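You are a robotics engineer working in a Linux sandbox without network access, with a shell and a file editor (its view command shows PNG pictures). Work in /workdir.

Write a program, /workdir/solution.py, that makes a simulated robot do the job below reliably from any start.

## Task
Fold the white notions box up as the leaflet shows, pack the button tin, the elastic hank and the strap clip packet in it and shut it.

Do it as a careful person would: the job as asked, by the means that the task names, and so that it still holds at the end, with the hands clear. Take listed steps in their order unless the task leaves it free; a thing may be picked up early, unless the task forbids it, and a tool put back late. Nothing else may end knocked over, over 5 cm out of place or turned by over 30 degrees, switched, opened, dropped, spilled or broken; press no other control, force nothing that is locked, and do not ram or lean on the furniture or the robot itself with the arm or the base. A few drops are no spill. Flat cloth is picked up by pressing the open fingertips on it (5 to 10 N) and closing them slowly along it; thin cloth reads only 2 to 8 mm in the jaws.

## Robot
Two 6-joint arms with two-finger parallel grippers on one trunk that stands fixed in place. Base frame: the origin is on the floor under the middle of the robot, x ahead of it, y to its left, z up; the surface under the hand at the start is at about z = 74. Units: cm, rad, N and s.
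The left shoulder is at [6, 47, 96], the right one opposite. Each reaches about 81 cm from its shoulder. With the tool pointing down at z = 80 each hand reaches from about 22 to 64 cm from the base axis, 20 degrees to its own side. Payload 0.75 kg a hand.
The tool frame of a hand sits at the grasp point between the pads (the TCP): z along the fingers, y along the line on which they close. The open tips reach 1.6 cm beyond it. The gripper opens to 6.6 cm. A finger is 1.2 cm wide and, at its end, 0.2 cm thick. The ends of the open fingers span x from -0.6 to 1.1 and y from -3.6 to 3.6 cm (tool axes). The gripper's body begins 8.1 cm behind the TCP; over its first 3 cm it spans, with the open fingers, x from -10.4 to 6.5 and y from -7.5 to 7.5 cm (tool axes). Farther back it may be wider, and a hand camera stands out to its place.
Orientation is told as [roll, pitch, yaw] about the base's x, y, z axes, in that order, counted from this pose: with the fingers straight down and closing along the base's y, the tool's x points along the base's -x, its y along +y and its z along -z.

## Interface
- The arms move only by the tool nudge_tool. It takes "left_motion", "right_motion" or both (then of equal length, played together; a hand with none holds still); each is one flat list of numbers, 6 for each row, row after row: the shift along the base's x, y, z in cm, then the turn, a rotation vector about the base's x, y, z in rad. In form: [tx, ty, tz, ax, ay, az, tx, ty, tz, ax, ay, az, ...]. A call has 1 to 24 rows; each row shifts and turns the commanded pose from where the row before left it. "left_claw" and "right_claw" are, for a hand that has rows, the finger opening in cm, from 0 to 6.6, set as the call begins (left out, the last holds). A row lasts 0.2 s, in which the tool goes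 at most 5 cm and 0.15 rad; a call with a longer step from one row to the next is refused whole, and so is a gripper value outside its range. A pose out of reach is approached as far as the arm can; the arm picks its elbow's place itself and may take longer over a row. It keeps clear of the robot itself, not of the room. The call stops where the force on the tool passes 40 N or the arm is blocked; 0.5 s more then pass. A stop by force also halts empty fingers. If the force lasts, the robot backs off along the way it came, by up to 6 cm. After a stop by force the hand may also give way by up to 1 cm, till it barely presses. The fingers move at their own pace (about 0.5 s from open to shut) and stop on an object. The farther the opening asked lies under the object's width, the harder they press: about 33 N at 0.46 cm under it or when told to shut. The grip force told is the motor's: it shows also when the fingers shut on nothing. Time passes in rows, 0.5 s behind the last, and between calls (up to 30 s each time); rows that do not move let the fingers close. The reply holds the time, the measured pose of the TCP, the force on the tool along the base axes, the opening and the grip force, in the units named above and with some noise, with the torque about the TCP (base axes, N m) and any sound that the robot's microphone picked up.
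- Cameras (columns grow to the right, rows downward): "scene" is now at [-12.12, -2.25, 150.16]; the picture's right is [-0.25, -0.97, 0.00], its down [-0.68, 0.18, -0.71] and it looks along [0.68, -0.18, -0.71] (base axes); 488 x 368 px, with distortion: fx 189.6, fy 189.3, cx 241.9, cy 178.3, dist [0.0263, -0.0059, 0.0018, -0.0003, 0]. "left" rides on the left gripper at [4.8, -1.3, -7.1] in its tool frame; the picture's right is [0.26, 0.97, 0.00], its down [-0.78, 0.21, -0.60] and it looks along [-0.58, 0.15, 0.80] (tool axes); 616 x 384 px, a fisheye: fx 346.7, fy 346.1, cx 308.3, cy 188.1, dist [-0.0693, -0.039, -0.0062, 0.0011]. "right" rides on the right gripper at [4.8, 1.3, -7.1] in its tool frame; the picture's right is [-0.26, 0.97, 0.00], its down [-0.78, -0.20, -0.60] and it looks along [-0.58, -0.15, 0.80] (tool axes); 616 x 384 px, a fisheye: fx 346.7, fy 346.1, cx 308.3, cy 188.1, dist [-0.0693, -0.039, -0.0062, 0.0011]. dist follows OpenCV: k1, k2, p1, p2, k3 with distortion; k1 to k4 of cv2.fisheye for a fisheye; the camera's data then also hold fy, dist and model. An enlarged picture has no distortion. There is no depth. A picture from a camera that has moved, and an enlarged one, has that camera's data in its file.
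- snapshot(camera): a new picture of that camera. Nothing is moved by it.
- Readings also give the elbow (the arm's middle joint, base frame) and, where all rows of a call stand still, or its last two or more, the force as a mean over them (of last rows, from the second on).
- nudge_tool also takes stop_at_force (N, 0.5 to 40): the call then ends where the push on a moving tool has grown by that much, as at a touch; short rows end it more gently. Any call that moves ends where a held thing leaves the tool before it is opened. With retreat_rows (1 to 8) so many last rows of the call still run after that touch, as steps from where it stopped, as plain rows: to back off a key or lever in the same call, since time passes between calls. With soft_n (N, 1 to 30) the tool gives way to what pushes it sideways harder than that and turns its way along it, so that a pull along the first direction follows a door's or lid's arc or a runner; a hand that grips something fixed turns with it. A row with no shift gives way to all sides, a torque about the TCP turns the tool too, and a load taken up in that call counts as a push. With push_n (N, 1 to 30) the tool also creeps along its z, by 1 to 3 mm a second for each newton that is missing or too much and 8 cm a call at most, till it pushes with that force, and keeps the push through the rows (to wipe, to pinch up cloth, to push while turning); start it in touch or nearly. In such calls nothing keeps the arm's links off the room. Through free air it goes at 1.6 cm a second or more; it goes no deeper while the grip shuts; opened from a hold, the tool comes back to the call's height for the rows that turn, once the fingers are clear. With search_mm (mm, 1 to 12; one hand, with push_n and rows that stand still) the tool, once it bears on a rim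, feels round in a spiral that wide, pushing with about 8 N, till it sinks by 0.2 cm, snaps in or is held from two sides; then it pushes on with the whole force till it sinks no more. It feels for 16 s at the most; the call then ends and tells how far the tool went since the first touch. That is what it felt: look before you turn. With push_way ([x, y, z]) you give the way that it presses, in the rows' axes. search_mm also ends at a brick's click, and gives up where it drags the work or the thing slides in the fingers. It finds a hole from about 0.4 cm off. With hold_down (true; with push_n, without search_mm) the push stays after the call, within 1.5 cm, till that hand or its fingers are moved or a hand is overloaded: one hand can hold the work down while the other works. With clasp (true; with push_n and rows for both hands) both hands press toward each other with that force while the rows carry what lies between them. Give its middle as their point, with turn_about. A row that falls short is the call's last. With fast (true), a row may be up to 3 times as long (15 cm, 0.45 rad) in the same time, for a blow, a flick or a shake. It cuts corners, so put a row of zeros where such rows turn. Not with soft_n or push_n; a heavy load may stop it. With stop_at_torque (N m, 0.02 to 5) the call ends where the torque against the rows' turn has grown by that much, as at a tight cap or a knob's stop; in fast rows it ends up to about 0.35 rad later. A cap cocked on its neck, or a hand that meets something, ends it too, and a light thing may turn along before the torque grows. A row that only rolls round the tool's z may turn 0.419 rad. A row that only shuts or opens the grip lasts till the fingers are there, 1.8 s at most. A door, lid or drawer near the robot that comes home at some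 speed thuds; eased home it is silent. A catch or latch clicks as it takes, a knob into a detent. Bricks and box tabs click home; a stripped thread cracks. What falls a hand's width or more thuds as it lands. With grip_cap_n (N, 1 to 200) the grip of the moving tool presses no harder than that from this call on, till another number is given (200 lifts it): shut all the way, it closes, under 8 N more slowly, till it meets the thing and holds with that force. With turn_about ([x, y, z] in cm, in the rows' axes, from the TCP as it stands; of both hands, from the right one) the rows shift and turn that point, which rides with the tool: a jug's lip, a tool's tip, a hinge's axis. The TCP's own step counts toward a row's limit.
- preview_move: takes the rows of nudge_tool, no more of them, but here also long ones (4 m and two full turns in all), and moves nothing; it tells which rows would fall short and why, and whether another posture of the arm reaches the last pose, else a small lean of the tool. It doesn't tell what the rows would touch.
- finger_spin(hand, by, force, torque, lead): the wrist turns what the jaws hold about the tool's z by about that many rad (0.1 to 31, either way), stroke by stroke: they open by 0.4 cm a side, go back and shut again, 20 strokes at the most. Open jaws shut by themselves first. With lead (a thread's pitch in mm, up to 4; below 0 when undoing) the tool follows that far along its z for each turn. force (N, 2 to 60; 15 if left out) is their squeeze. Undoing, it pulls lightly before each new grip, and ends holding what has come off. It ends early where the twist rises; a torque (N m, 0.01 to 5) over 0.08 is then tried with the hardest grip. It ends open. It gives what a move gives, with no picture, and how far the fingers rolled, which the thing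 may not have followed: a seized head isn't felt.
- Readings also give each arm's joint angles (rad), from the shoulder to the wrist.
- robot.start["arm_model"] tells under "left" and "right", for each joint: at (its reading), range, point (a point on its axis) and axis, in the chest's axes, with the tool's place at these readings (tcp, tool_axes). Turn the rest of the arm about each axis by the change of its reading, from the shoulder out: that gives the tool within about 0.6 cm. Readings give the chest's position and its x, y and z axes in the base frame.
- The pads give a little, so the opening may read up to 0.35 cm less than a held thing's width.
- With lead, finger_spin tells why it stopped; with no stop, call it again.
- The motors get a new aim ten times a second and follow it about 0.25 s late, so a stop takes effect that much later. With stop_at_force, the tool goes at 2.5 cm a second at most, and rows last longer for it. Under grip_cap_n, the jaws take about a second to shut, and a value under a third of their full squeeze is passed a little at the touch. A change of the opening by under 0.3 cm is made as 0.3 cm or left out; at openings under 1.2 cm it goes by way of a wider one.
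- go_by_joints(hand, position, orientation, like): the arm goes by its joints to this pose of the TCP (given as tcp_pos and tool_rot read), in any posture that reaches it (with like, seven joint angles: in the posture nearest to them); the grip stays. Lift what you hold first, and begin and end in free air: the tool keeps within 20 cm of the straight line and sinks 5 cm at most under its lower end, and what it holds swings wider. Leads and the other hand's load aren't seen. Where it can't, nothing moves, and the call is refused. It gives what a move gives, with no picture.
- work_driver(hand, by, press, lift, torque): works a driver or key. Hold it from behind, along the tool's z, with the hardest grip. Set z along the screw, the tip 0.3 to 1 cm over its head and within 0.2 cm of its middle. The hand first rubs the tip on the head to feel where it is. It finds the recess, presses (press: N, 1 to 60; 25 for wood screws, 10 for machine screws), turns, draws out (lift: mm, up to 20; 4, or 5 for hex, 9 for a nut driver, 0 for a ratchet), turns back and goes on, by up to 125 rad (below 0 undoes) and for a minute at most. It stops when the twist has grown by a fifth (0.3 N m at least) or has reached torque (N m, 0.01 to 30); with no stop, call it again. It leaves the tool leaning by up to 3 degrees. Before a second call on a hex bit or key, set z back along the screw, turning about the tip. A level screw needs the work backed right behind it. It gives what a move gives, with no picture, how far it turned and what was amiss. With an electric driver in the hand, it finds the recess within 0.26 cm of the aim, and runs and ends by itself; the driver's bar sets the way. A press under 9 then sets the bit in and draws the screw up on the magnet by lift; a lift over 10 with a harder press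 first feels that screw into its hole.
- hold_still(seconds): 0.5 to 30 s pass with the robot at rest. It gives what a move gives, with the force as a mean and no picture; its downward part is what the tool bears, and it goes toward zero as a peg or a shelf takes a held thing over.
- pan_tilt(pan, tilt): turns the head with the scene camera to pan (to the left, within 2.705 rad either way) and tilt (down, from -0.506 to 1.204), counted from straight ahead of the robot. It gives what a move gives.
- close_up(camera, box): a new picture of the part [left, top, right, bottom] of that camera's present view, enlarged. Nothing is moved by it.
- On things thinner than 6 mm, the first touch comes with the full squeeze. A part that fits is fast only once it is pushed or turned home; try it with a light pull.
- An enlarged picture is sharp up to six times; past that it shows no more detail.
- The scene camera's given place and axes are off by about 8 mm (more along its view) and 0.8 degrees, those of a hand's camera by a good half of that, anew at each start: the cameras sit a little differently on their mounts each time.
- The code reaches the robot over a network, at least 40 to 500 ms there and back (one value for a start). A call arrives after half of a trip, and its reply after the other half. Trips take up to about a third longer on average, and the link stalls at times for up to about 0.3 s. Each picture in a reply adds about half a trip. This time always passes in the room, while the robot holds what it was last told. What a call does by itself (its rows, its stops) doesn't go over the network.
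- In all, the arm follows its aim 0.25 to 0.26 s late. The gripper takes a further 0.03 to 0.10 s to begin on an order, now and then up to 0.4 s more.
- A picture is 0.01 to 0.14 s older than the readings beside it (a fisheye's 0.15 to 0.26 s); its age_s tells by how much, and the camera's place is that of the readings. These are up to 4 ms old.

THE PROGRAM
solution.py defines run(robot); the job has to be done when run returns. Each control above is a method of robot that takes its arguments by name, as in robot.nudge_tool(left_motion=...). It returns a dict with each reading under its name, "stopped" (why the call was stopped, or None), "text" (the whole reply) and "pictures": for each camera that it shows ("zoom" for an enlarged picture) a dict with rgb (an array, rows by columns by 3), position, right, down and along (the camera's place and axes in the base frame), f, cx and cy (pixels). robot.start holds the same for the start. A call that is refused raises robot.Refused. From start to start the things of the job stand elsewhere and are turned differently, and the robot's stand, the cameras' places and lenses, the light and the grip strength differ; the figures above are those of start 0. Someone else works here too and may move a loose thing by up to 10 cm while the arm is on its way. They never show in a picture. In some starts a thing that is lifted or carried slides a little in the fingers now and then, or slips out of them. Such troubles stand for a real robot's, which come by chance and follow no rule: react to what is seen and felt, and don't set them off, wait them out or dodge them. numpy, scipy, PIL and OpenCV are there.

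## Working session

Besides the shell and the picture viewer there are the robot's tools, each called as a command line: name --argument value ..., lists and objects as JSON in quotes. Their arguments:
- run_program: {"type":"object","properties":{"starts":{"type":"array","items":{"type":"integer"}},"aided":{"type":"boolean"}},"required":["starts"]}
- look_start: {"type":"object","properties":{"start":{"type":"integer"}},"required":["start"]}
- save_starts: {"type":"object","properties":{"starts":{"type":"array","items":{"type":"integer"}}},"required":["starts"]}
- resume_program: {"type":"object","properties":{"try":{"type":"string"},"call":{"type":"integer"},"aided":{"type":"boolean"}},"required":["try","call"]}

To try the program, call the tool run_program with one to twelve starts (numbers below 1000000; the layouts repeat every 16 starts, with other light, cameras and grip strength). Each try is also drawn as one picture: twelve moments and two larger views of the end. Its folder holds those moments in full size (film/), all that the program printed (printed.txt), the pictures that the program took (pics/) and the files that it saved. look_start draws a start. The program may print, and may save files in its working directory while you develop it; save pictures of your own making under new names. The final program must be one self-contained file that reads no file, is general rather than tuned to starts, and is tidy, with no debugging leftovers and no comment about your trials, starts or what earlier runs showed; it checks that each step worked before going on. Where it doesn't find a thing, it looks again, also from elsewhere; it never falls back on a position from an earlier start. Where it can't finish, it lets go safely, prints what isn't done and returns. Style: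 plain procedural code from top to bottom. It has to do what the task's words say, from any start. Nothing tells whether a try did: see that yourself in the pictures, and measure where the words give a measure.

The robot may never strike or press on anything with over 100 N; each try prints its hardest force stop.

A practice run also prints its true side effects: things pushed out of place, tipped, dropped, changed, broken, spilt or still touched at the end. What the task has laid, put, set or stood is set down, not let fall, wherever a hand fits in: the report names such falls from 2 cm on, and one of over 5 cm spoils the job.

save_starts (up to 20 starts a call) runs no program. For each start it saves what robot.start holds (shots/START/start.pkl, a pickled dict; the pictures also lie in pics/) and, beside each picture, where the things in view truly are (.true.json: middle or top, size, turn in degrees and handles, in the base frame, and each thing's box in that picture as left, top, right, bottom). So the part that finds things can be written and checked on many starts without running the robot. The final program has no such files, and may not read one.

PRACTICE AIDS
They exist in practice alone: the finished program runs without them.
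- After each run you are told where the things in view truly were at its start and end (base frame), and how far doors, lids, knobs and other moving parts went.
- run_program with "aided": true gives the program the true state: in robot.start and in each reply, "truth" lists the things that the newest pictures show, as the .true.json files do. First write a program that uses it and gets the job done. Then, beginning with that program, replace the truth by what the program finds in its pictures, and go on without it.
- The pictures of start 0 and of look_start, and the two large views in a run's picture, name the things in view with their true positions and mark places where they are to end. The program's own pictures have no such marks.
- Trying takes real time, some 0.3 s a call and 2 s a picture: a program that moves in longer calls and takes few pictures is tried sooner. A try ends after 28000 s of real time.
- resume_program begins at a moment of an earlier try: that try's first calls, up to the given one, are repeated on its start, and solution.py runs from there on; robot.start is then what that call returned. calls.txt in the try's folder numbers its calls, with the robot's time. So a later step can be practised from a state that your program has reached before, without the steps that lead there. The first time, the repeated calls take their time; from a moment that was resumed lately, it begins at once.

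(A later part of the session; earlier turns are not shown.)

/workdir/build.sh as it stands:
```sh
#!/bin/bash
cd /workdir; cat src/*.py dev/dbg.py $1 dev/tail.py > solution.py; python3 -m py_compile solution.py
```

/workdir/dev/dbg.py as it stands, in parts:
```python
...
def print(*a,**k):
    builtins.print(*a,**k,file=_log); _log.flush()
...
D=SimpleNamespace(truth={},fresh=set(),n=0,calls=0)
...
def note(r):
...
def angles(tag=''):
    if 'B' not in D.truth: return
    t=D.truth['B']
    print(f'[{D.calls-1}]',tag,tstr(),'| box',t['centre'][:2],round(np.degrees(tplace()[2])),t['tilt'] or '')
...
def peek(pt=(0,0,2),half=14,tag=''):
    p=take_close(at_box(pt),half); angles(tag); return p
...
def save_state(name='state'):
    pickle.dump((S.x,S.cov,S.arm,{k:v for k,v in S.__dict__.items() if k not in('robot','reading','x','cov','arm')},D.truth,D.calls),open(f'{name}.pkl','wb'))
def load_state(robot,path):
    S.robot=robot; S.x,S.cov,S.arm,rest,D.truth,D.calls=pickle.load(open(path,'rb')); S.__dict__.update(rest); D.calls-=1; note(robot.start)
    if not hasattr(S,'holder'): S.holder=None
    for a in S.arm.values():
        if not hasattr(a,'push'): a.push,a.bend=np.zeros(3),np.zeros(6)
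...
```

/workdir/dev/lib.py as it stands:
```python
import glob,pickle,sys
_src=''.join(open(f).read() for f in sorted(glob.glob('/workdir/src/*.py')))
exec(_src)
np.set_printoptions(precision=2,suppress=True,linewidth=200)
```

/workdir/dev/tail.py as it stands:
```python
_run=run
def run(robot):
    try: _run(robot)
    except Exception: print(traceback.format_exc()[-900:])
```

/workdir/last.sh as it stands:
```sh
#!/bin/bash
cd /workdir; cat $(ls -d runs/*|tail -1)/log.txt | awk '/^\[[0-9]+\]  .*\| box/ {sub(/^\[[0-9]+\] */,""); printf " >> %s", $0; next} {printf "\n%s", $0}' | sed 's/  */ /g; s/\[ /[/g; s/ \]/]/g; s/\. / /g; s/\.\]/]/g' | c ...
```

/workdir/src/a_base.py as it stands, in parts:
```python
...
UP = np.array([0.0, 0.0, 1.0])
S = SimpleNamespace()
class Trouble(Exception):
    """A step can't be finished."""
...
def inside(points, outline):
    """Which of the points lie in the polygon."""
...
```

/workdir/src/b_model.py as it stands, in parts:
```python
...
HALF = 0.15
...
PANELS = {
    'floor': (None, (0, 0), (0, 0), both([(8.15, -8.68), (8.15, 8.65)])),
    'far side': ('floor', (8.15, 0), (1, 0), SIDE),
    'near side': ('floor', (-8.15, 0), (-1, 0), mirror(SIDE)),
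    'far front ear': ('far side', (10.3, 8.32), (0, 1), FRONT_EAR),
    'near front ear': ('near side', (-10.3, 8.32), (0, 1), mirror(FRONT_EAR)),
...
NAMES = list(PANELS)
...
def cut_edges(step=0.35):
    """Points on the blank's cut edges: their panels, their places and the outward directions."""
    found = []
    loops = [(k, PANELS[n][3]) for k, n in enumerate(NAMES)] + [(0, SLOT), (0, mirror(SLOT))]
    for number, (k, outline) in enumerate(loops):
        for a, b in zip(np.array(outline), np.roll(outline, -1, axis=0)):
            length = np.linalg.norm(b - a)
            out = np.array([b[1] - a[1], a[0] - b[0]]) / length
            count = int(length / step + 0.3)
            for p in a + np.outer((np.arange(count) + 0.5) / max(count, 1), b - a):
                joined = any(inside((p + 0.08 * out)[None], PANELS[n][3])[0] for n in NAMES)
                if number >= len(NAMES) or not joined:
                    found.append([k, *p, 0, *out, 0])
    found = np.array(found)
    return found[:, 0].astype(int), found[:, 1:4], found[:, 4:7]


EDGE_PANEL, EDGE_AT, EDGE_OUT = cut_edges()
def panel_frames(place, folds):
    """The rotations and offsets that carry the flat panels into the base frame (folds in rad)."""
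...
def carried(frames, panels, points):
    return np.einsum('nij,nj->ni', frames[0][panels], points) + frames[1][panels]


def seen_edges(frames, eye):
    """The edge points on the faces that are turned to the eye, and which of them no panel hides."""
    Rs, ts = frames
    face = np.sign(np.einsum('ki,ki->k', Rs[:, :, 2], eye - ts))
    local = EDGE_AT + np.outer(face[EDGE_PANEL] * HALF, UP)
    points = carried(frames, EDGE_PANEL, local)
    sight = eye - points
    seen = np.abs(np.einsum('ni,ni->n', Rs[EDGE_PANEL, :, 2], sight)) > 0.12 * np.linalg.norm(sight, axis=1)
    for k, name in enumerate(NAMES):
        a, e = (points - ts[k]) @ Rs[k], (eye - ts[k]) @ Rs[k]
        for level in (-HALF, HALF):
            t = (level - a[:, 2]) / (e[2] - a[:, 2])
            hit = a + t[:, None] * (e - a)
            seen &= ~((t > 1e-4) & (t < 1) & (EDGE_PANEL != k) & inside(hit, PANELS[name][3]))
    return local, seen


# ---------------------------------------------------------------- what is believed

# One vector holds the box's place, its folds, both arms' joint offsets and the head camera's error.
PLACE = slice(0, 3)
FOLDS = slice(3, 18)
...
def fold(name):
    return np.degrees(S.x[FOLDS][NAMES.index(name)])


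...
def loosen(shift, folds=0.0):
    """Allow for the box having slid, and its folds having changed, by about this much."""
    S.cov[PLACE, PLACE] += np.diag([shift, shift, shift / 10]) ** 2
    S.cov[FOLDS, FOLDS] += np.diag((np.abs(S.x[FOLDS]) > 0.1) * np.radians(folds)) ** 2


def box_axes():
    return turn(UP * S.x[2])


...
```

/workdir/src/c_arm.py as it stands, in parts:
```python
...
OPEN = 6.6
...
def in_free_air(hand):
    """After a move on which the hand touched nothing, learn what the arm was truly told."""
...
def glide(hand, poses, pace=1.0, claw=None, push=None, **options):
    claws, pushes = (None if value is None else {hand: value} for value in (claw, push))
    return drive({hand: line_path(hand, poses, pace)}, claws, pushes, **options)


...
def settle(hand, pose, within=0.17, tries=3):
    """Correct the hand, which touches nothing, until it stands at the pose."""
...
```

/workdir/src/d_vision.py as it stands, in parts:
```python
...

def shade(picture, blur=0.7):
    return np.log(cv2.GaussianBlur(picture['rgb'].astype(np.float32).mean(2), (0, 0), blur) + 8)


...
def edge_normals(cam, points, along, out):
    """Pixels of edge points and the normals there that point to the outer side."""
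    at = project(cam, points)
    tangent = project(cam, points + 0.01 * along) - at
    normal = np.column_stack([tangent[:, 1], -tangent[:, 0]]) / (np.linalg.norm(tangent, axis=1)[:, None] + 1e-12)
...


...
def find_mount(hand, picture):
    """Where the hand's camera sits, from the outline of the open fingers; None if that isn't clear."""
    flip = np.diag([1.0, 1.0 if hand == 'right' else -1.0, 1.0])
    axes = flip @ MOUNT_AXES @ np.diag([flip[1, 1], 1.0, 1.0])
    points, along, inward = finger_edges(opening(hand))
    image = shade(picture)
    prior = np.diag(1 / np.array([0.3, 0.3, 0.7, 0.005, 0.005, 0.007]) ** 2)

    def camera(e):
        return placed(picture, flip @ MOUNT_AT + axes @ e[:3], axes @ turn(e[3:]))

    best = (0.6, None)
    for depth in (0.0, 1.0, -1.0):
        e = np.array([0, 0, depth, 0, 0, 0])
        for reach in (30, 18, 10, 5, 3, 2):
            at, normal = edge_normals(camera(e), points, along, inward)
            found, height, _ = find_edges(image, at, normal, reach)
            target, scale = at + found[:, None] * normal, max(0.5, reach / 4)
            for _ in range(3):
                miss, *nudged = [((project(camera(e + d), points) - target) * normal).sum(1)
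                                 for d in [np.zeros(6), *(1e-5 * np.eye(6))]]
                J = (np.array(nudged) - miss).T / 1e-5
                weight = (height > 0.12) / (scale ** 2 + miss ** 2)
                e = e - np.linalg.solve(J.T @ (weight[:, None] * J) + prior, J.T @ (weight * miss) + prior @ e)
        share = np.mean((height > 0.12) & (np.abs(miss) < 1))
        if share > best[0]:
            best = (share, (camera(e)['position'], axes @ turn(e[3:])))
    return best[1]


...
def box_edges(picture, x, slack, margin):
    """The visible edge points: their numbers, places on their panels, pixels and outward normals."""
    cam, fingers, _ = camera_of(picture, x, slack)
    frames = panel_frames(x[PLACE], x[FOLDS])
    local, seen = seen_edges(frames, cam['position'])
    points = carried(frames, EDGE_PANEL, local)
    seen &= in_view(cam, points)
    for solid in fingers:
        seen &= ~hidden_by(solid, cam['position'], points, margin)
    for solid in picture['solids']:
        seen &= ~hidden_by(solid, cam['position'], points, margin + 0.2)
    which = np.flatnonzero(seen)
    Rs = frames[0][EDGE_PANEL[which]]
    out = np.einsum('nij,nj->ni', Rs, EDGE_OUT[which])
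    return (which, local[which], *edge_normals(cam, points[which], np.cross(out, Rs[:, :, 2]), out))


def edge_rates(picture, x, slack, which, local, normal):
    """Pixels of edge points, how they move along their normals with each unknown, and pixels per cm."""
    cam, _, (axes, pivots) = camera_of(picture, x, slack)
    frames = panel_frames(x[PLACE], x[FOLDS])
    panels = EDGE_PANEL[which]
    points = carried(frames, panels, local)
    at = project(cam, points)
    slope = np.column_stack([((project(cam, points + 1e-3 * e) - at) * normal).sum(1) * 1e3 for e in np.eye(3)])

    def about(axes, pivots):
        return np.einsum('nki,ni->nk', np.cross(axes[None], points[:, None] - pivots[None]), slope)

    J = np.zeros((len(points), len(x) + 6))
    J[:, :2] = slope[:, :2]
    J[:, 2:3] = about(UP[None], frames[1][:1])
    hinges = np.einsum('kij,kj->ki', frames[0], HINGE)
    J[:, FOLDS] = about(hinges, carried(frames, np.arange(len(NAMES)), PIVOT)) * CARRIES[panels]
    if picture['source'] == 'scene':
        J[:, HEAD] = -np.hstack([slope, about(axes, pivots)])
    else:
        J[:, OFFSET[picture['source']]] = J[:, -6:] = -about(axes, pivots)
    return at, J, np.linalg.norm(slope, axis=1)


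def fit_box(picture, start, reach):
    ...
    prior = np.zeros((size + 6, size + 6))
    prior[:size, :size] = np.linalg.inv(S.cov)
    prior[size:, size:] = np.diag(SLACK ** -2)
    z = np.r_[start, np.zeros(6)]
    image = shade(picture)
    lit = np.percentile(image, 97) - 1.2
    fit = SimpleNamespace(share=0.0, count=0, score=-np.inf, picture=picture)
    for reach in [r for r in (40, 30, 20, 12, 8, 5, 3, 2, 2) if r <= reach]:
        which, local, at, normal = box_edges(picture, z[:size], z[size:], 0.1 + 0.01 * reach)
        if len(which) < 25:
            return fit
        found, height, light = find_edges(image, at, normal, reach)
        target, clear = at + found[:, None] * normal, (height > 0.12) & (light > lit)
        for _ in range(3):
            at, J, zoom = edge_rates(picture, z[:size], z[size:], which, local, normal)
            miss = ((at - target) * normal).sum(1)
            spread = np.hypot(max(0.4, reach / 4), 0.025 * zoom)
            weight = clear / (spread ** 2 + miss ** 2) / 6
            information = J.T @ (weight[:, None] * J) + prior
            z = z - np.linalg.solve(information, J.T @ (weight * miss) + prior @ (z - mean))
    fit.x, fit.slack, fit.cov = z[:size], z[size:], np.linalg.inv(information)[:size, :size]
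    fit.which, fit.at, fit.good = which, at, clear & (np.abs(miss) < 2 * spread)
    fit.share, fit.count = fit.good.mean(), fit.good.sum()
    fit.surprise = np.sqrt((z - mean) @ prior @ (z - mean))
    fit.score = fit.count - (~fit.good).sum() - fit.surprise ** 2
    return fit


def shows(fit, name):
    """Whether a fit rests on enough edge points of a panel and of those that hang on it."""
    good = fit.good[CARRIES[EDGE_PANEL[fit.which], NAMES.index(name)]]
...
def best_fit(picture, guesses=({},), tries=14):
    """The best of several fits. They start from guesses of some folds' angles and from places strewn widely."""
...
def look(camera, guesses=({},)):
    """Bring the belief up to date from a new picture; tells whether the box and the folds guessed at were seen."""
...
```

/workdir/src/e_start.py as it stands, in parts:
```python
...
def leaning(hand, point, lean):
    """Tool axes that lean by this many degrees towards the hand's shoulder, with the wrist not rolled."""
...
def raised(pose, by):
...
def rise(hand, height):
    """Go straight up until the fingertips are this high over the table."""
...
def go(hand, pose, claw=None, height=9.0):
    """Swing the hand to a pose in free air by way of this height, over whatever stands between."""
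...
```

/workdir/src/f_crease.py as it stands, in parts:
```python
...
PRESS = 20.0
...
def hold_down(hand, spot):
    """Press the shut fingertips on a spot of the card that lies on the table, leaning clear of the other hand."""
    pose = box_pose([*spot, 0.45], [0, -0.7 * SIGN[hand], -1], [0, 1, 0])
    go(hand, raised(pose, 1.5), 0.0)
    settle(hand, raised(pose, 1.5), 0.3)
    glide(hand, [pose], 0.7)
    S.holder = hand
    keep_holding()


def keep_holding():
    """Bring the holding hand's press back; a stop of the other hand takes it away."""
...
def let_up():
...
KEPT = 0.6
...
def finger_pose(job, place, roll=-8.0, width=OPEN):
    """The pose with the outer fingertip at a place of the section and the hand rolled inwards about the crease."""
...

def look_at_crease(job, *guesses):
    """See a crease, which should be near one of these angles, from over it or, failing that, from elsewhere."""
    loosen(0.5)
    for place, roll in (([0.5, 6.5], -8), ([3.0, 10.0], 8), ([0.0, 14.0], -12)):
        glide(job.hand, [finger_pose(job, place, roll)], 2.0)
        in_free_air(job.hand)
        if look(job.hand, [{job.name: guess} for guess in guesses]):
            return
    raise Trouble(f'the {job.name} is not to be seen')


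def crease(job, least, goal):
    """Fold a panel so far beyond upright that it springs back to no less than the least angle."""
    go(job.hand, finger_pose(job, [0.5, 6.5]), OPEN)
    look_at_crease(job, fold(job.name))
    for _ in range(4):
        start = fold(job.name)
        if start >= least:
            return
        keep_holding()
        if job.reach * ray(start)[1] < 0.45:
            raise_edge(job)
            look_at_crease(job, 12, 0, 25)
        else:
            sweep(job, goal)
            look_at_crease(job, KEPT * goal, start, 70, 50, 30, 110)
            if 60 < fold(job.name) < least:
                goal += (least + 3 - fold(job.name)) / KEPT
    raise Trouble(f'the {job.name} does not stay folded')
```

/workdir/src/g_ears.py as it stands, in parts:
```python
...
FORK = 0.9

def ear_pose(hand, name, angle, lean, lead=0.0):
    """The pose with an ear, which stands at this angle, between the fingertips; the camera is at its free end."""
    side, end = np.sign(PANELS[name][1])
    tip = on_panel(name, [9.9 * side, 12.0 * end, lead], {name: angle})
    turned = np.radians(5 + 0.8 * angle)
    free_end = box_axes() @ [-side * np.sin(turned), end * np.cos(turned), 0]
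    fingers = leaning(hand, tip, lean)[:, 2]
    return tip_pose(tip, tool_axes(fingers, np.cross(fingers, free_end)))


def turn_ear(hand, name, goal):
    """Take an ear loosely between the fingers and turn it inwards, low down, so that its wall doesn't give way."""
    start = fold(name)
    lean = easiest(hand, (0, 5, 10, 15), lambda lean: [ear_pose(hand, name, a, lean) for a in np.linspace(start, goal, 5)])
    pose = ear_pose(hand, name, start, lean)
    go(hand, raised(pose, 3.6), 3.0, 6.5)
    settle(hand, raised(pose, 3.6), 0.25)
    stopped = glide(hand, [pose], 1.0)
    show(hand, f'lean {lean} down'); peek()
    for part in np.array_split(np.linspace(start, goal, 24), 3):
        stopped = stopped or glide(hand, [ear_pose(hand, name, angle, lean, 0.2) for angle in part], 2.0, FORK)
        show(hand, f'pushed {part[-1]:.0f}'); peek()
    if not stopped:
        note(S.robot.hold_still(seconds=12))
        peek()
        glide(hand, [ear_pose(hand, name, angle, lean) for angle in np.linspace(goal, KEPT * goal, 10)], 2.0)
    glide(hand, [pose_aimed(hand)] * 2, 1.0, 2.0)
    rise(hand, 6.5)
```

View /workdir/tmp/m.png

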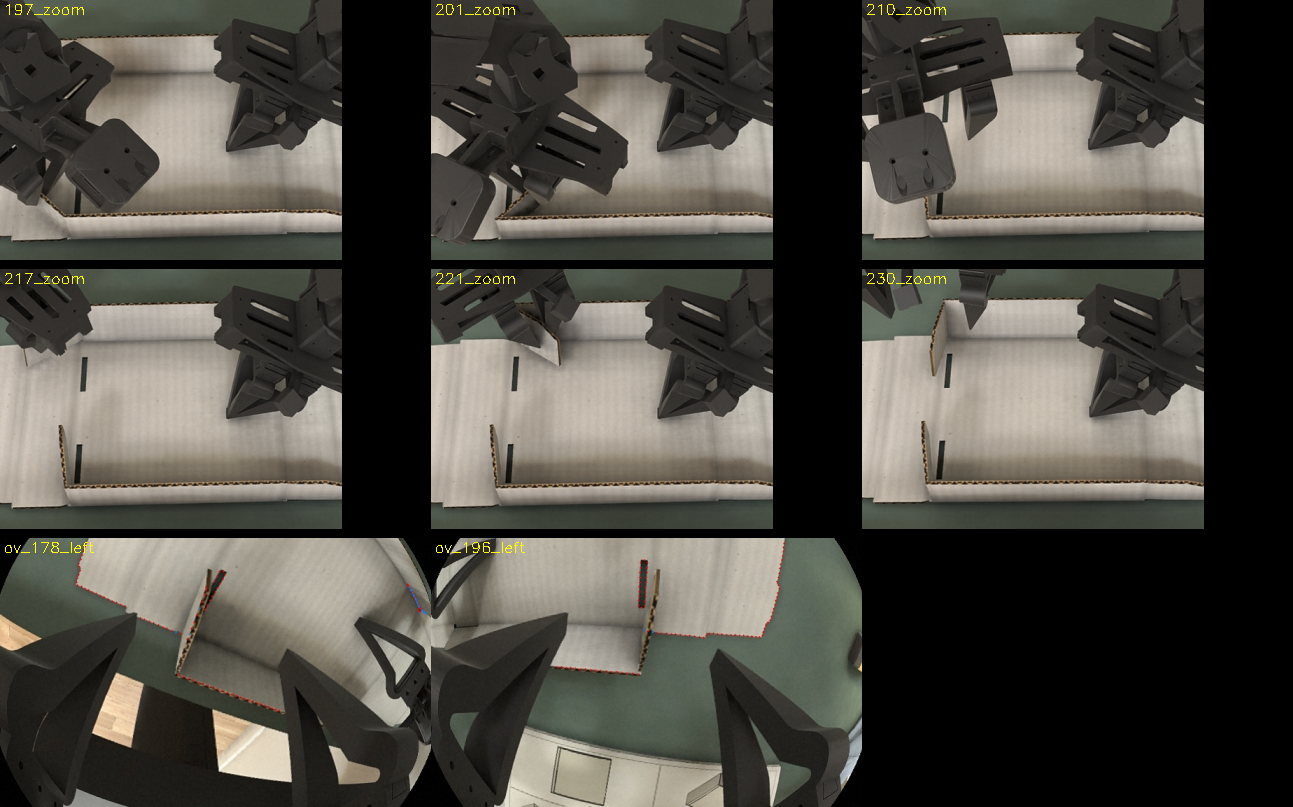

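```bash
cd /workdir; python3 - <<'E'
s=open('src/b_model.py').read()
s=s.replace('''    """Points on the blank's cut edges: their panels, their places and the outward directions."""''','''    """Points on both faces of the blank's cut edges: their panels, their places and the outward directions."""''')
s=s.replace('''                    found.append([k, *p, 0, *out, 0])''','''                    found += [[k, *p, level, *out, 0] for level in (-HALF, HALF)]''')
a=s.index('def seen_edges'); b=s.index('# ---------------------------------------------------------------- what is believed')
s=s[:a]+'''def seen_edges(frames, eye):
    """Which edge points show as a step from white card to the dark cut or table; their places, ways along and darkwards."""
    Rs, ts = frames
    points = carried(frames, EDGE_PANEL, EDGE_AT)
    face = Rs[EDGE_PANEL, :, 2] * np.sign(EDGE_AT[:, 2:])
    out = np.einsum('nij,nj->ni', Rs[EDGE_PANEL], EDGE_OUT)
    sight = (eye - points) / np.linalg.norm(eye - points, axis=1)[:, None]
    own_face, cut = (face * sight).sum(1) > 0.12, (out * sight).sum(1) > 0.3
    hidden, backed = np.zeros((2, len(points)), bool)
    for k, name in enumerate(NAMES):
        a, e = (points - ts[k]) @ Rs[k], (eye - ts[k]) @ Rs[k]
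        for level in (-HALF, HALF):
            t = (level - a[:, 2]) / (e[2] - a[:, 2])
            hit = (EDGE_PANEL != k) & inside(a + t[:, None] * (e - a), PANELS[name][3])
            hidden |= hit & (t > 1e-4) & (t < 1)
            backed |= hit & (t < -1e-4) & (level * e[2] > 0)
    seen = ~hidden & np.where(cut, own_face | backed, own_face & ~backed)
    return seen, points, np.cross(out, face), np.where(cut[:, None], -face, out)


'''+s[b:]
open('src/b_model.py','w').write(s)
s=open('src/d_vision.py').read()
s=s.replace('''    """The visible edge points: their numbers, places on their panels, pixels and outward normals."""''','''    """The visible edge points: their numbers, their pixels and the normals that point to the dark side."""''')
s=s.replace('''    frames = panel_frames(x[PLACE], x[FOLDS])
    local, seen = seen_edges(frames, cam['position'])
    points = carried(frames, EDGE_PANEL, local)
''','''    seen, points, along, dark = seen_edges(panel_frames(x[PLACE], x[FOLDS]), cam['position'])
''')
s=s.replace('''    which = np.flatnonzero(seen)
    Rs = frames[0][EDGE_PANEL[which]]
    out = np.einsum('nij,nj->ni', Rs, EDGE_OUT[which])
    return (which, local[which], *edge_normals(cam, points[which], np.cross(out, Rs[:, :, 2]), out))
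''','''    return (np.flatnonzero(seen), *edge_normals(cam, points[seen], along[seen], dark[seen]))
''')
s=s.replace('def edge_rates(picture, x, slack, which, local, normal):','def edge_rates(picture, x, slack, which, normal):').replace('points = carried(frames, panels, local)','points = carried(frames, panels, EDGE_AT[which])')
s=s.replace('which, local, at, normal = box_edges','which, at, normal = box_edges').replace('z[size:], which, local, normal)','z[size:], which, normal)')
open('src/d_vision.py','w').write(s)
E
cat > dev/refit.py <<'E'
exec(open('/workdir/dev/lib.py').read())
import time
ims=[]
for f in sys.argv[1:]:
    picture,(S.x,S.cov),S.arm,g,tf,tb=pickle.load(open(f,'rb'))
    t=time.time(); fit=best_fit(picture,g); t=time.time()-t
    im=picture['rgb'][:,:,::-1].copy()
    if fit.count:
        print(f[5:],picture['source'],f'share {fit.share:.2f} n {fit.count} sur {fit.surprise:.1f} t {t:.1f}',[bool(shows(fit,n)) for n in g[0]],' '.join(f"{n}={np.degrees(fit.x[FOLDS][k]):.0f}/{tf[n]:.0f}" for k,n in enumerate(NAMES) if k and (abs(tf[n])>3 or abs(fit.x[FOLDS][k])>.05)))
        for u,ok in zip(fit.at,fit.good): cv2.circle(im,tuple(u.round().astype(int)),1,(0,0,255) if ok else (255,128,0),-1)
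    else: print(f,'failed')
    ims.append(cv2.resize(im,(616,384)))
ims=ims[-4:]
while len(ims)%2: ims.append(0*ims[0])
cv2.imwrite('/workdir/tmp/m.png',np.vstack([np.hstack(ims[i:i+2]) for i in range(0,len(ims),2)]))
E
python3 dev/refit.py runs/030_start10/fit_*.pkl runs/040_start10/fit_*.pkl runs/042_start10/fit_*.pkl
```

```text
Traceback (most recent call last):
  File "/workdir/dev/refit.py", line 6, in <module>
    t=time.time(); fit=best_fit(picture,g); t=time.time()-t
                       ~~~~~~~~^^^^^^^^^^^
  File "<string>", line 728, in best_fit
IndexError: tuple index out of range
```

View /workdir/tmp/m.png

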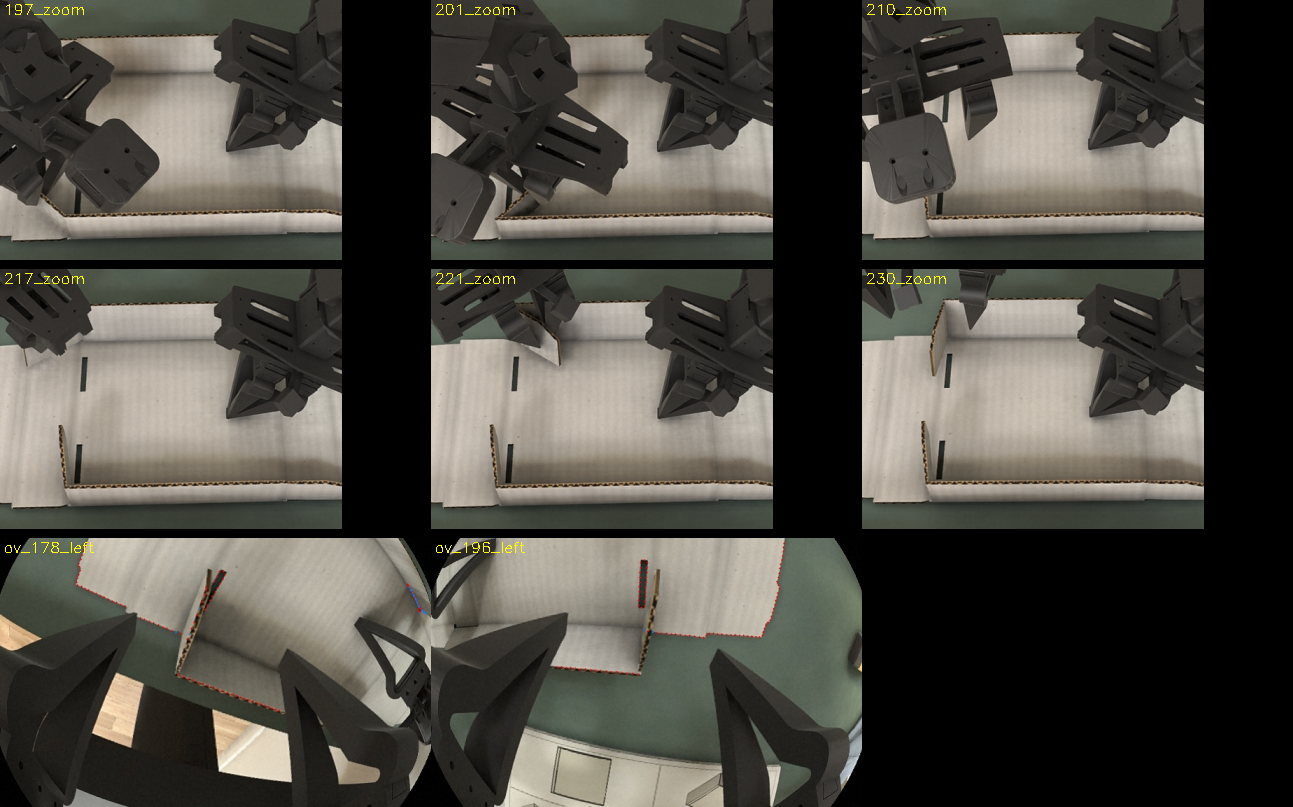

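```bash
cd /workdir; sed -i 's/^    t=time.time(); fit/    g=g if g and isinstance(g[0],dict) else ({},)\n    t=time.time(); fit/' dev/refit.py; python3 dev/refit.py runs/030_start10/fit_*.pkl runs/040_start10/fit_*.pkl runs/042_start10/fit_*.pkl
```

```text
030_start10/fit_004.pkl scene share 0.99 n 589 sur 2.2 t 0.1 [] 
030_start10/fit_007.pkl left share 1.00 n 268 sur 2.9 t 0.1 [] 
030_start10/fit_009.pkl left share 1.00 n 282 sur 1.9 t 0.1 [] 
030_start10/fit_011.pkl left share 1.00 n 231 sur 1.4 t 0.1 [] 
030_start10/fit_013.pkl left share 1.00 n 211 sur 1.3 t 0.1 [] 
030_start10/fit_018.pkl right share 0.99 n 298 sur 1.3 t 0.1 [] 
030_start10/fit_020.pkl right share 0.99 n 258 sur 3.1 t 0.1 [] 
030_start10/fit_022.pkl right share 0.99 n 239 sur 1.1 t 0.1 [] 
030_start10/fit_024.pkl right share 1.00 n 325 sur 1.2 t 0.1 [] 
030_start10/fit_028.pkl scene share 1.00 n 432 sur 0.4 t 0.1 [] 
030_start10/fit_034.pkl scene share 1.00 n 443 sur 0.9 t 0.1 [] 
030_start10/fit_036.pkl scene share 1.00 n 434 sur 0.4 t 0.1 [] 
030_start10/fit_042.pkl scene share 1.00 n 432 sur 0.4 t 0.1 [] 
040_start10/fit_053.pkl left share 1.00 n 187 sur 0.4 t 0.1 [True] 
040_start10/fit_075.pkl left share 1.00 n 184 sur 0.6 t 0.3 [True] 
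040_start10/fit_095.pkl left share 1.00 n 182 sur 0.7 t 0.3 [True] far side=10/9
040_start10/fit_115.pkl left share 0.98 n 182 sur 0.6 t 0.6 [True] far side=80/80
040_start10/fit_120.pkl left share 1.00 n 163 sur 1.0 t 0.1 [True] far side=80/80
040_start10/fit_141.pkl left share 1.00 n 164 sur 0.8 t 0.3 [True] far side=80/80 near side=12/12
040_start10/fit_160.pkl left share 0.97 n 140 sur 1.1 t 0.6 [True] far side=80/80 near side=82/83
042_start10/fit_178.pkl left share 0.75 n 109 sur 1.7 t 1.4 [False] far side=80/80 near side=78/79 near front ear=84/82
042_start10/fit_196.pkl left share 0.90 n 111 sur 1.4 t 0.5 [True] far side=76/77 near side=78/79 far front ear=84/83 near front ear=84/82
```

View /workdir/tmp/m.png

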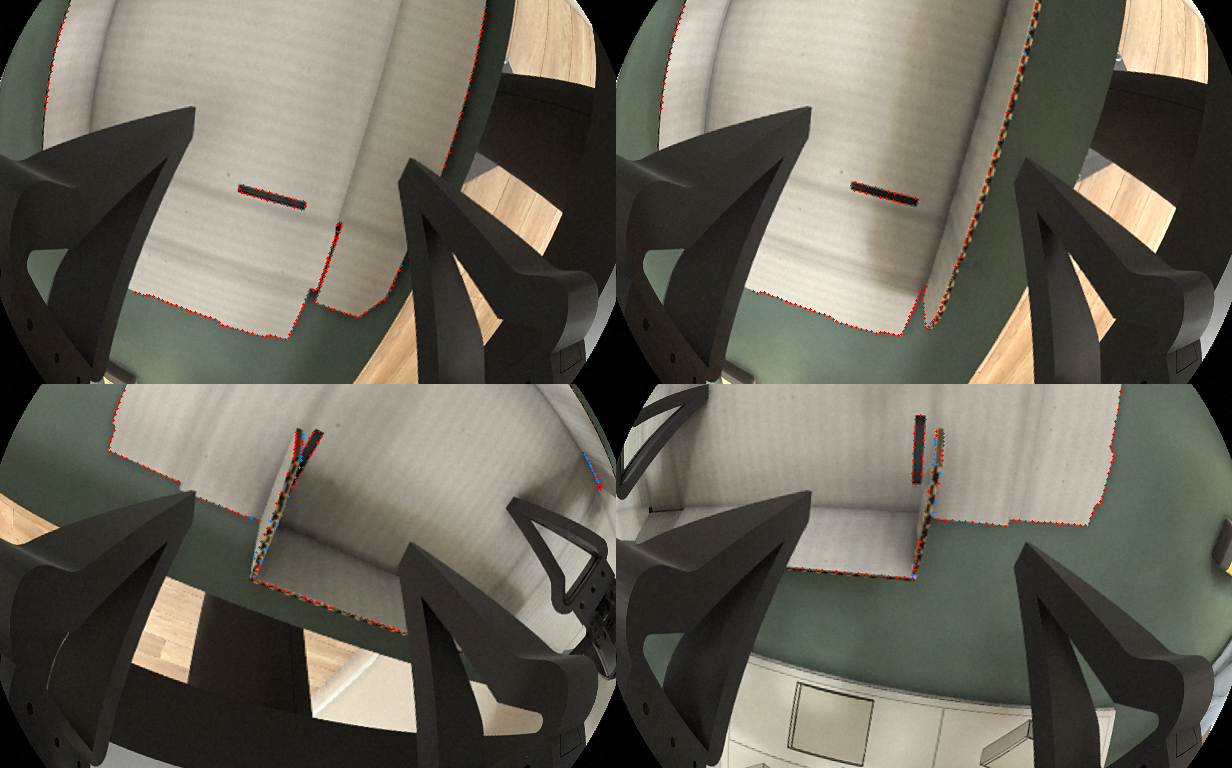

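```bash
cd /workdir; python3 - <<'E'
s=open('src/d_vision.py').read()
s=s.replace('''def shade(picture, blur=0.7):
    return np.log(cv2.GaussianBlur(picture['rgb'].astype(np.float32).mean(2), (0, 0), blur) + 8)
''','''def shade(picture, colours=(0.0, 0.0, 1.0)):
    """Log brightness; in blue, unless told otherwise, where the card's brown cut is dark."""
    return np.log(cv2.GaussianBlur((picture['rgb'] @ colours).astype(np.float32), (0, 0), 0.7) + 8)
''')
s=s.replace('''    image = shade(picture)
    prior = np.diag(1 /''','''    image = shade(picture, (0.33, 0.34, 0.33))
    prior = np.diag(1 /''')
open('src/d_vision.py','w').write(s)
E
python3 dev/refit.py runs/030_start10/fit_00[47].pkl runs/040_start10/fit_1*.pkl runs/042_start10/fit_*.pkl
```

```text
030_start10/fit_004.pkl scene share 0.99 n 589 sur 2.3 t 0.2 [] 
030_start10/fit_007.pkl left share 1.00 n 268 sur 2.9 t 0.1 [] 
040_start10/fit_115.pkl left share 0.98 n 182 sur 0.6 t 0.6 [True] far side=80/80
040_start10/fit_120.pkl left share 1.00 n 163 sur 1.0 t 0.1 [True] far side=80/80
040_start10/fit_141.pkl left share 1.00 n 164 sur 0.8 t 0.3 [True] far side=80/80 near side=12/12
040_start10/fit_160.pkl left share 0.97 n 140 sur 1.1 t 0.7 [True] far side=80/80 near side=82/83
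042_start10/fit_178.pkl left share 0.75 n 110 sur 1.7 t 1.5 [False] far side=80/80 near side=78/79 near front ear=84/82
042_start10/fit_196.pkl left share 0.87 n 107 sur 1.4 t 1.4 [False] far side=76/77 near side=78/79 far front ear=83/83 near front ear=84/82
```

```bash
cd /workdir; cat > tmp/z.py <<'E'
exec(open('/workdir/dev/lib.py').read())
out=[]
for f,(u0,v0) in (('runs/042_start10/fit_178.pkl',(230,30)),('runs/042_start10/fit_196.pkl',(260,30))):
    picture,(S.x,S.cov),S.arm,g,tf,tb=pickle.load(open(f,'rb'))
    fit=best_fit(picture,g)
    im=cv2.resize(picture['rgb'][v0:v0+170,u0:u0+110,::-1],None,fx=4,fy=4,interpolation=cv2.INTER_CUBIC)
    for u,ok in zip(fit.at,fit.good): cv2.circle(im,tuple(((u-[u0,v0])*4+1.5).round().astype(int)),2,(0,0,255) if ok else (255,128,0),-1)
    out.append(im)
cv2.imwrite('tmp/m.png',np.hstack(out))
E
python3 tmp/z.py
```

```text
(no output)
```

View /workdir/tmp/m.png

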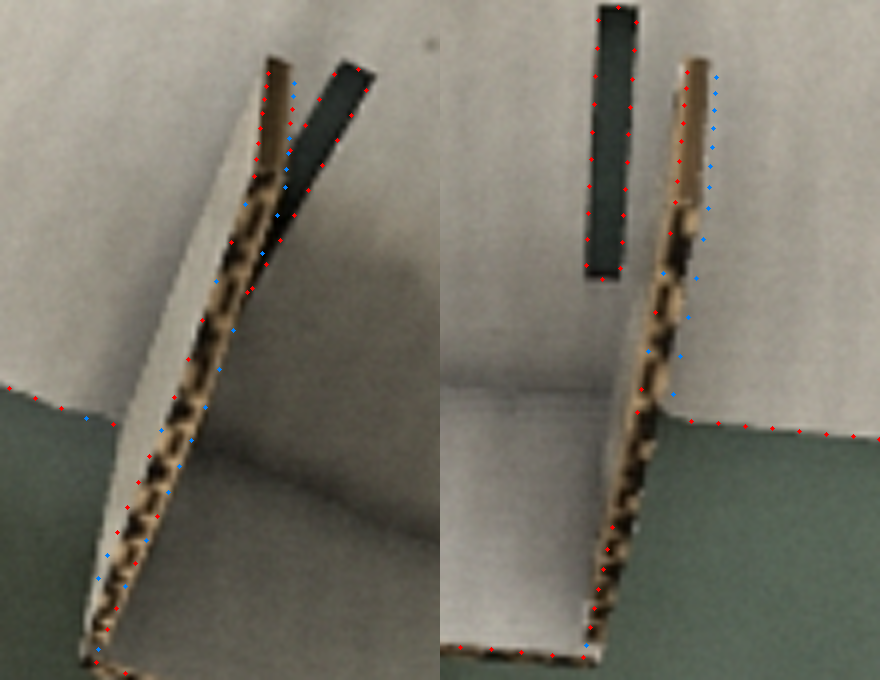

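```bash
cd /workdir; python3 - <<'E'
s=open('src/b_model.py').read()
s=s.replace('''    """Which edge points show as a step from white card to the dark cut or table; their places, ways along and darkwards."""''','''    """Which edge points show a step from white card to the dark cut or the table, where, and along and across which ways."""''')
s=s.replace('''    return seen, points, np.cross(out, face), np.where(cut[:, None], -face, out)''','''    return seen, EDGE_AT * (1 - 0.25 * np.outer(cut, UP)), np.cross(out, face), np.where(cut[:, None], -face, out)''')
open('src/b_model.py','w').write(s)
s=open('src/d_vision.py').read()
s=s.replace('''    """The visible edge points: their numbers, their pixels and the normals that point to the dark side."""''','''    """The visible edge points: their numbers, places on their panels, pixels and normals towards the dark side."""''')
s=s.replace('''    seen, points, along, dark = seen_edges(panel_frames(x[PLACE], x[FOLDS]), cam['position'])
''','''    frames = panel_frames(x[PLACE], x[FOLDS])
    seen, local, along, dark = seen_edges(frames, cam['position'])
    points = carried(frames, EDGE_PANEL, local)
''')
s=s.replace("return (np.flatnonzero(seen), *edge_normals","return (np.flatnonzero(seen), local[seen], *edge_normals")
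s=s.replace('def edge_rates(picture, x, slack, which, normal):','def edge_rates(picture, x, slack, which, local, normal):').replace('points = carried(frames, panels, EDGE_AT[which])','points = carried(frames, panels, local)')
s=s.replace('which, at, normal = box_edges','which, local, at, normal = box_edges').replace('z[size:], which, normal)','z[size:], which, local, normal)')
s=s.replace("clear & (np.abs(miss) < 2 * spread)","clear & (np.abs(miss) < 2.4 * spread)")
open('src/d_vision.py','w').write(s)
E
python3 dev/refit.py runs/030_start10/fit_00[47].pkl runs/040_start10/fit_1*.pkl runs/042_start10/fit_*.pkl
```

```text
030_start10/fit_004.pkl scene share 1.00 n 592 sur 2.3 t 0.1 [] 
030_start10/fit_007.pkl left share 1.00 n 268 sur 2.9 t 0.1 [] 
040_start10/fit_115.pkl left share 0.99 n 185 sur 0.7 t 0.6 [True] far side=81/80
040_start10/fit_120.pkl left share 1.00 n 163 sur 0.9 t 0.1 [True] far side=80/80
040_start10/fit_141.pkl left share 1.00 n 164 sur 0.7 t 0.3 [True] far side=80/80 near side=12/12
040_start10/fit_160.pkl left share 0.99 n 144 sur 1.1 t 0.6 [True] far side=80/80 near side=83/83
042_start10/fit_178.pkl left share 0.88 n 130 sur 1.6 t 0.3 [True] far side=80/80 near side=78/79 near front ear=83/82
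042_start10/fit_196.pkl left share 0.97 n 120 sur 1.4 t 0.3 [True] far side=77/77 near side=78/79 far front ear=84/83 near front ear=84/82
```

```bash
cd /workdir; python3 - <<'E'
s=open('src/f_crease.py').read()
s=s.replace('''    glide(hand, [pose], 0.7)
    S.holder = hand
    keep_holding()
''','''    glide(hand, [pose], 0.7)
    glide(hand, [pose] * 4, push=-PRESS * UP)
    if S.holder:
        let_up()
    S.holder = hand
''')
a=s.index('def look_at_crease'); b=s.index('def crease(job')
s=s[:a]+'''def inspect(hand, poses, guesses):
    """See some folds, which should be near one of the guesses, from the first of these poses that shows them."""
    loosen(0.5, 2.0)
    for pose in poses:
        glide(hand, [pose], 2.0, OPEN)
        in_free_air(hand)
        if look(hand, guesses):
            return
    raise Trouble(f'the {" and ".join(guesses[0])} is not to be seen')


def look_at_crease(job, *angles):
    poses = [finger_pose(job, place, roll) for place, roll in (([0.5, 6.5], -8), ([3.0, 10.0], 8), ([0.0, 14.0], -12))]
    inspect(job.hand, poses, [{job.name: angle} for angle in angles])


'''+s[b:]
s=s.replace("for _ in range(4):\n        start = fold(job.name)","for _ in range(9):\n        start = fold(job.name)")
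open('src/f_crease.py','w').write(s)
s=open('src/g_ears.py').read()
a=s.index('def turn_ear')
s=s[:a]+'''def turn_ear(hand, name, goal):
    """Take an ear loosely between the fingers and turn it inwards, low down, so that its wall doesn't give way."""
    start = fold(name)
    pose = ear_pose(hand, name, start)
    go(hand, raised(pose, 3.6), 3.0, 6.5)
    settle(hand, raised(pose, 3.6), 0.25)
    stopped = glide(hand, [pose], 1.0)
    stopped = stopped or glide(hand, [ear_pose(hand, name, angle, 0.2) for angle in np.linspace(start, goal, 24)], 2.0, FORK)
    if not stopped:
        note(S.robot.hold_still(seconds=12))
        peek(tag='held')
        glide(hand, [ear_pose(hand, name, angle) for angle in np.linspace(goal, KEPT * goal, 10)], 2.0, 1.8)
    rise(hand, 6.5)


def look_at_ear(hand, name, *angles):
    outwards = box_axes()[:, 1] * np.sign(PANELS[name][1][1])
    p, R = ear_pose(hand, name, angles[0])
    poses = [(p + aside * outwards + height * UP, R) for aside, height in ((2, 5), (5, 8), (-1, 11))]
    go(hand, poses[0], OPEN, 6.5)
    inspect(hand, poses, [{name: angle} for angle in angles])


def fold_ear(hand, name, least=81, goal=149):
    look_at_ear(hand, name, fold(name))
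    for _ in range(5):
        start = fold(name)
        if start >= least:
            return
        keep_holding()
        turn_ear(hand, name, goal)
        look_at_ear(hand, name, 85, start, 60, 35, 105)
        if 60 < fold(name) < least:
            goal = min(165, goal + (least + 4 - fold(name)) / KEPT)
    raise Trouble(f'the {name} does not stay folded')
'''
s=s.replace("def ear_pose(hand, name, angle, lean, lead=0.0):","def ear_pose(hand, name, angle, lead=0.0):").replace("leaning(hand, tip, lean)[:, 2]","leaning(hand, tip, 9)[:, 2]").replace("; the camera is at its free end.",".").replace("turned = np.radians(5 + 0.8 * angle)","turned = np.radians(min(5 + 0.8 * angle, 125))")
open('src/g_ears.py','w').write(s)
E
cat > dev/e20.py <<'E'
def run(robot):
    load_state(robot,'/workdir/runs/040_start10/state.pkl')
    for name in ('near front ear','far front ear'): fold_ear('left',name)
    hold_down('left',(0,4))
    for name in ('near back ear','far back ear'): fold_ear('right',name)
    hold_down('right',(0,-4))
    peek()
    save_state(); print('saved at',D.calls-1)
E
./build.sh dev/e20.py
```

```text
(no output)
```

resume_program --try "040_start10" --call 160 --aided true

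```text
start 10: the program ran to its end; ended at 363 s after 78 calls; force stops 0; side effects: notions box is still touched; picture: runs/043_start10/film.png
truly, at the start (base frame, cm): white notions box middle [40.4, 8.5, 74.1], turned 180.0 degrees; button tin middle [33.7, 36.0, 75.0], turned -88.0 degrees; white notions box inside top [40.4, 8.3, 74.3], turned 180.0 degrees; elastic hank middle [44.0, 38.2, 74.9], turned -96.0 degrees; strap clip packet middle [42.7, -33.1, 75.0], turned -77.0 degrees; white notions box inner wall middle [40.4, 24.2, 74.1], turned to 0.0 degrees (shut 90.0, open 0.0); white notions box wall top middle [40.4, 21.8, 74.1], turned to -0.0 degrees (shut 90.0, open 0.0); white notions box front wall middle [40.4, 19.3, 74.1], turned to -0.0 degrees (shut 90.0, open 0.0); white notions box right front ear middle [30.1, 19.5, 74.1], turned to -0.0 degrees (shut 90.0, open 0.0); white notions box left front ear middle [50.7, 19.5, 74.1], turned to -0.0 degrees (shut 90.0, open 0.0); white notions box right back ear middle [30.1, -2.3, 74.1], turned to 0.0 degrees (shut 90.0, open 0.0); white notions box right side middle [30.1, 8.5, 74.1], turned to 0.0 degrees (shut 90.0, open 0.0); white notions box right lid wing middle [31.0, -12.9, 74.1], turned to 0.0 degrees (shut 90.0, open 0.0); white notions box back wall middle [40.4, -2.4, 74.1], turned to -0.0 degrees (shut 90.0, open 0.0); white notions box lid middle [40.4, -12.7, 74.1], turned to 0.0 degrees (shut 90.0, open 0.0); white notions box left side middle [50.7, 8.4, 74.1], turned to 0.0 degrees (shut 90.0, open 0.0)
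truly, at the end (base frame, cm): white notions box middle [38.0, 3.5, 74.1], turned -178.0 degrees; button tin middle [33.7, 36.0, 75.0], turned -88.0 degrees; white notions box inside top [38.0, 3.3, 74.3], turned -178.0 degrees; elastic hank middle [44.0, 38.2, 74.9], turned -96.0 degrees; strap clip packet middle [42.7, -33.1, 75.0], turned -77.0 degrees; white notions box back wall middle [38.4, -7.4, 74.1], turned to 0.2 degrees (shut 90.0, open 0.0); white notions box left back ear middle [44.6, -4.7, 76.8], turned to 87.8 degrees (shut 90.0, open 0.0); white notions box right back ear middle [32.1, -5.2, 76.8], turned to 87.3 degrees (shut 90.0, open 0.0); white notions box left side middle [46.7, 3.8, 76.2], turned to 75.6 degrees (shut 90.0, open 0.0); white notions box right side middle [29.4, 3.2, 76.3], turned to 77.6 degrees (shut 90.0, open 0.0); white notions box left front ear middle [43.8, 12.2, 76.9], turned to 85.3 degrees (shut 90.0, open 0.0); white notions box right front ear middle [31.7, 11.8, 76.8], turned to 85.0 degrees (shut 90.0, open 0.0); white notions box front wall middle [37.6, 14.3, 74.2], turned to 0.0 degrees (shut 90.0, open 0.0); white notions box lid middle [38.8, -17.6, 74.2], turned to -0.2 degrees (shut 90.0, open 0.0); white notions box wall top middle [37.5, 16.8, 74.2], turned to -0.0 degrees (shut 90.0, open 0.0); white notions box left lid wing middle [48.1, -17.6, 74.2], turned to 0.1 degrees (shut 90.0, open 0.0)
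truly, parts that move: white notions box inner wall turns from 90 (shut) to 0 (open) degrees: 0 at the start, 0 to 0 on the way, -0 at the end; white notions box wall top turns from 90 (shut) to 0 (open) degrees: -0 at the start, -0 to -0 on the way, -0 at the end; white notions box front wall turns from 90 (shut) to 0 (open) degrees: -0 at the start, -0 to -0 on the way, 0 at the end; white notions box right front ear turns from 90 (shut) to 0 (open) degrees: -0 at the start, -0.8 to 143.1 on the way, 85 at the end; white notions box left front ear turns from 90 (shut) to 0 (open) degrees: -0 at the start, -1.3 to 143.3 on the way, 85.3 at the end; white notions box right back ear turns from 90 (shut) to 0 (open) degrees: 0 at the start, -0.7 to 146.6 on the way, 87.3 at the end; white notions box right side turns from 90 (shut) to 0 (open) degrees: 0 at the start, 0 to 83.4 on the way, 77.6 at the end; white notions box right lid wing turns from 90 (shut) to 0 (open) degrees: 0 at the start, 0 to 0.1 on the way, 0.1 at the end
```

```bash
cd /workdir; ./last.sh
```

```text
[164] fit left share 0.96 n 331 sur 1.1 place [37.96 3.75] 1.2 FS=79 NS=83 >> true FS=80 NS=83 | box [37.9, 3.5] 2 
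[170] held FS=80 NS=80 NFE=143 | box [37.9, 3.5] 2 
[175] fit left share 0.85 n 163 sur 2.1 place [37.87 3.78] 1.1 FS=79 NS=79 NFE=87 >> true FS=80 NS=78 NFE=85 | box [37.9, 3.5] 2 
[178] fit left share 1.00 n 202 sur 0.9 place [38.17 3.66] 1.4 FS=80 NS=79 NFE=87 >> true FS=80 NS=78 NFE=85 | box [37.9, 3.5] 2 
[184] held FS=78 NS=78 FFE=143 NFE=85 | box [38.0, 3.4] 2 
[189] fit left share 0.93 n 106 sur 1.8 place [38.06 3.67] 1.2 FS=77 NS=79 FFE=86 NFE=87 >> true FS=76 NS=78 FFE=85 NFE=85 | box [38.0, 3.4] 2 
[200] POOR FIT right share 0.83 n 134 shows False t 1.2
[200] fit right share 0.83 n 134 sur 1.2 place [38.18 3.47] 1.0 FS=76 NS=77 FFE=86 NFE=87 >> true FS=76 NS=78 FFE=85 NFE=85 | box [38.0, 3.4] 2 
[202] POOR FIT right share 0.83 n 147 shows False t 1.3
[202] fit right share 0.83 n 147 sur 1.4 place [38.16 3.39] 1.0 FS=75 NS=77 FFE=87 NFE=87 >> true FS=76 NS=78 FFE=85 NFE=85 | box [38.0, 3.4] 2 
[204] fit right share 0.91 n 179 sur 1.1 place [38.14 3.44] 1.1 FS=75 NS=77 FFE=87 NFE=86 >> true FS=76 NS=78 FFE=85 NFE=85 | box [38.0, 3.4] 2 
[210] held FS=76 NS=83 FFE=85 NFE=85 NBE=147 | box [38.0, 3.4] 2 
[215] fit right share 0.89 n 118 sur 0.7 place [38.09 3.46] 1.2 FS=75 NS=77 FFE=87 NFE=86 NBE=90 >> true FS=76 NS=78 FFE=85 NFE=85 NBE=87 | box [38.0, 3.4] 2 
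[218] fit right share 0.87 n 139 sur 0.7 place [38.24 3.67] 1.2 FS=76 NS=77 FFE=87 NFE=87 NBE=90 >> true FS=76 NS=78 FFE=85 NFE=85 NBE=87? | box [38.0, 3.4] 2 
[224] held FS=77 NS=78 FFE=85 NFE=85 FBE=147 NBE=87 | box [38.0, 3.5] 2 
[229] fit right share 0.95 n 135 sur 0.5 place [38.24 3.69] 1.8 FS=75 NS=77 FFE=87 NFE=87 FBE=89 NBE=90 >> true FS=76 NS=78 FFE=85 NFE=85 FBE=88 NBE=87 | box [38.0, 3.5] 2 >> FS=76 NS=78 FFE=85 NFE=85
saved at 238
```

```bash
cd /workdir; python3 dev/refit.py runs/043_start10/fit_{175,200,215,218}.pkl >/dev/null
```

```text
(no output)
```

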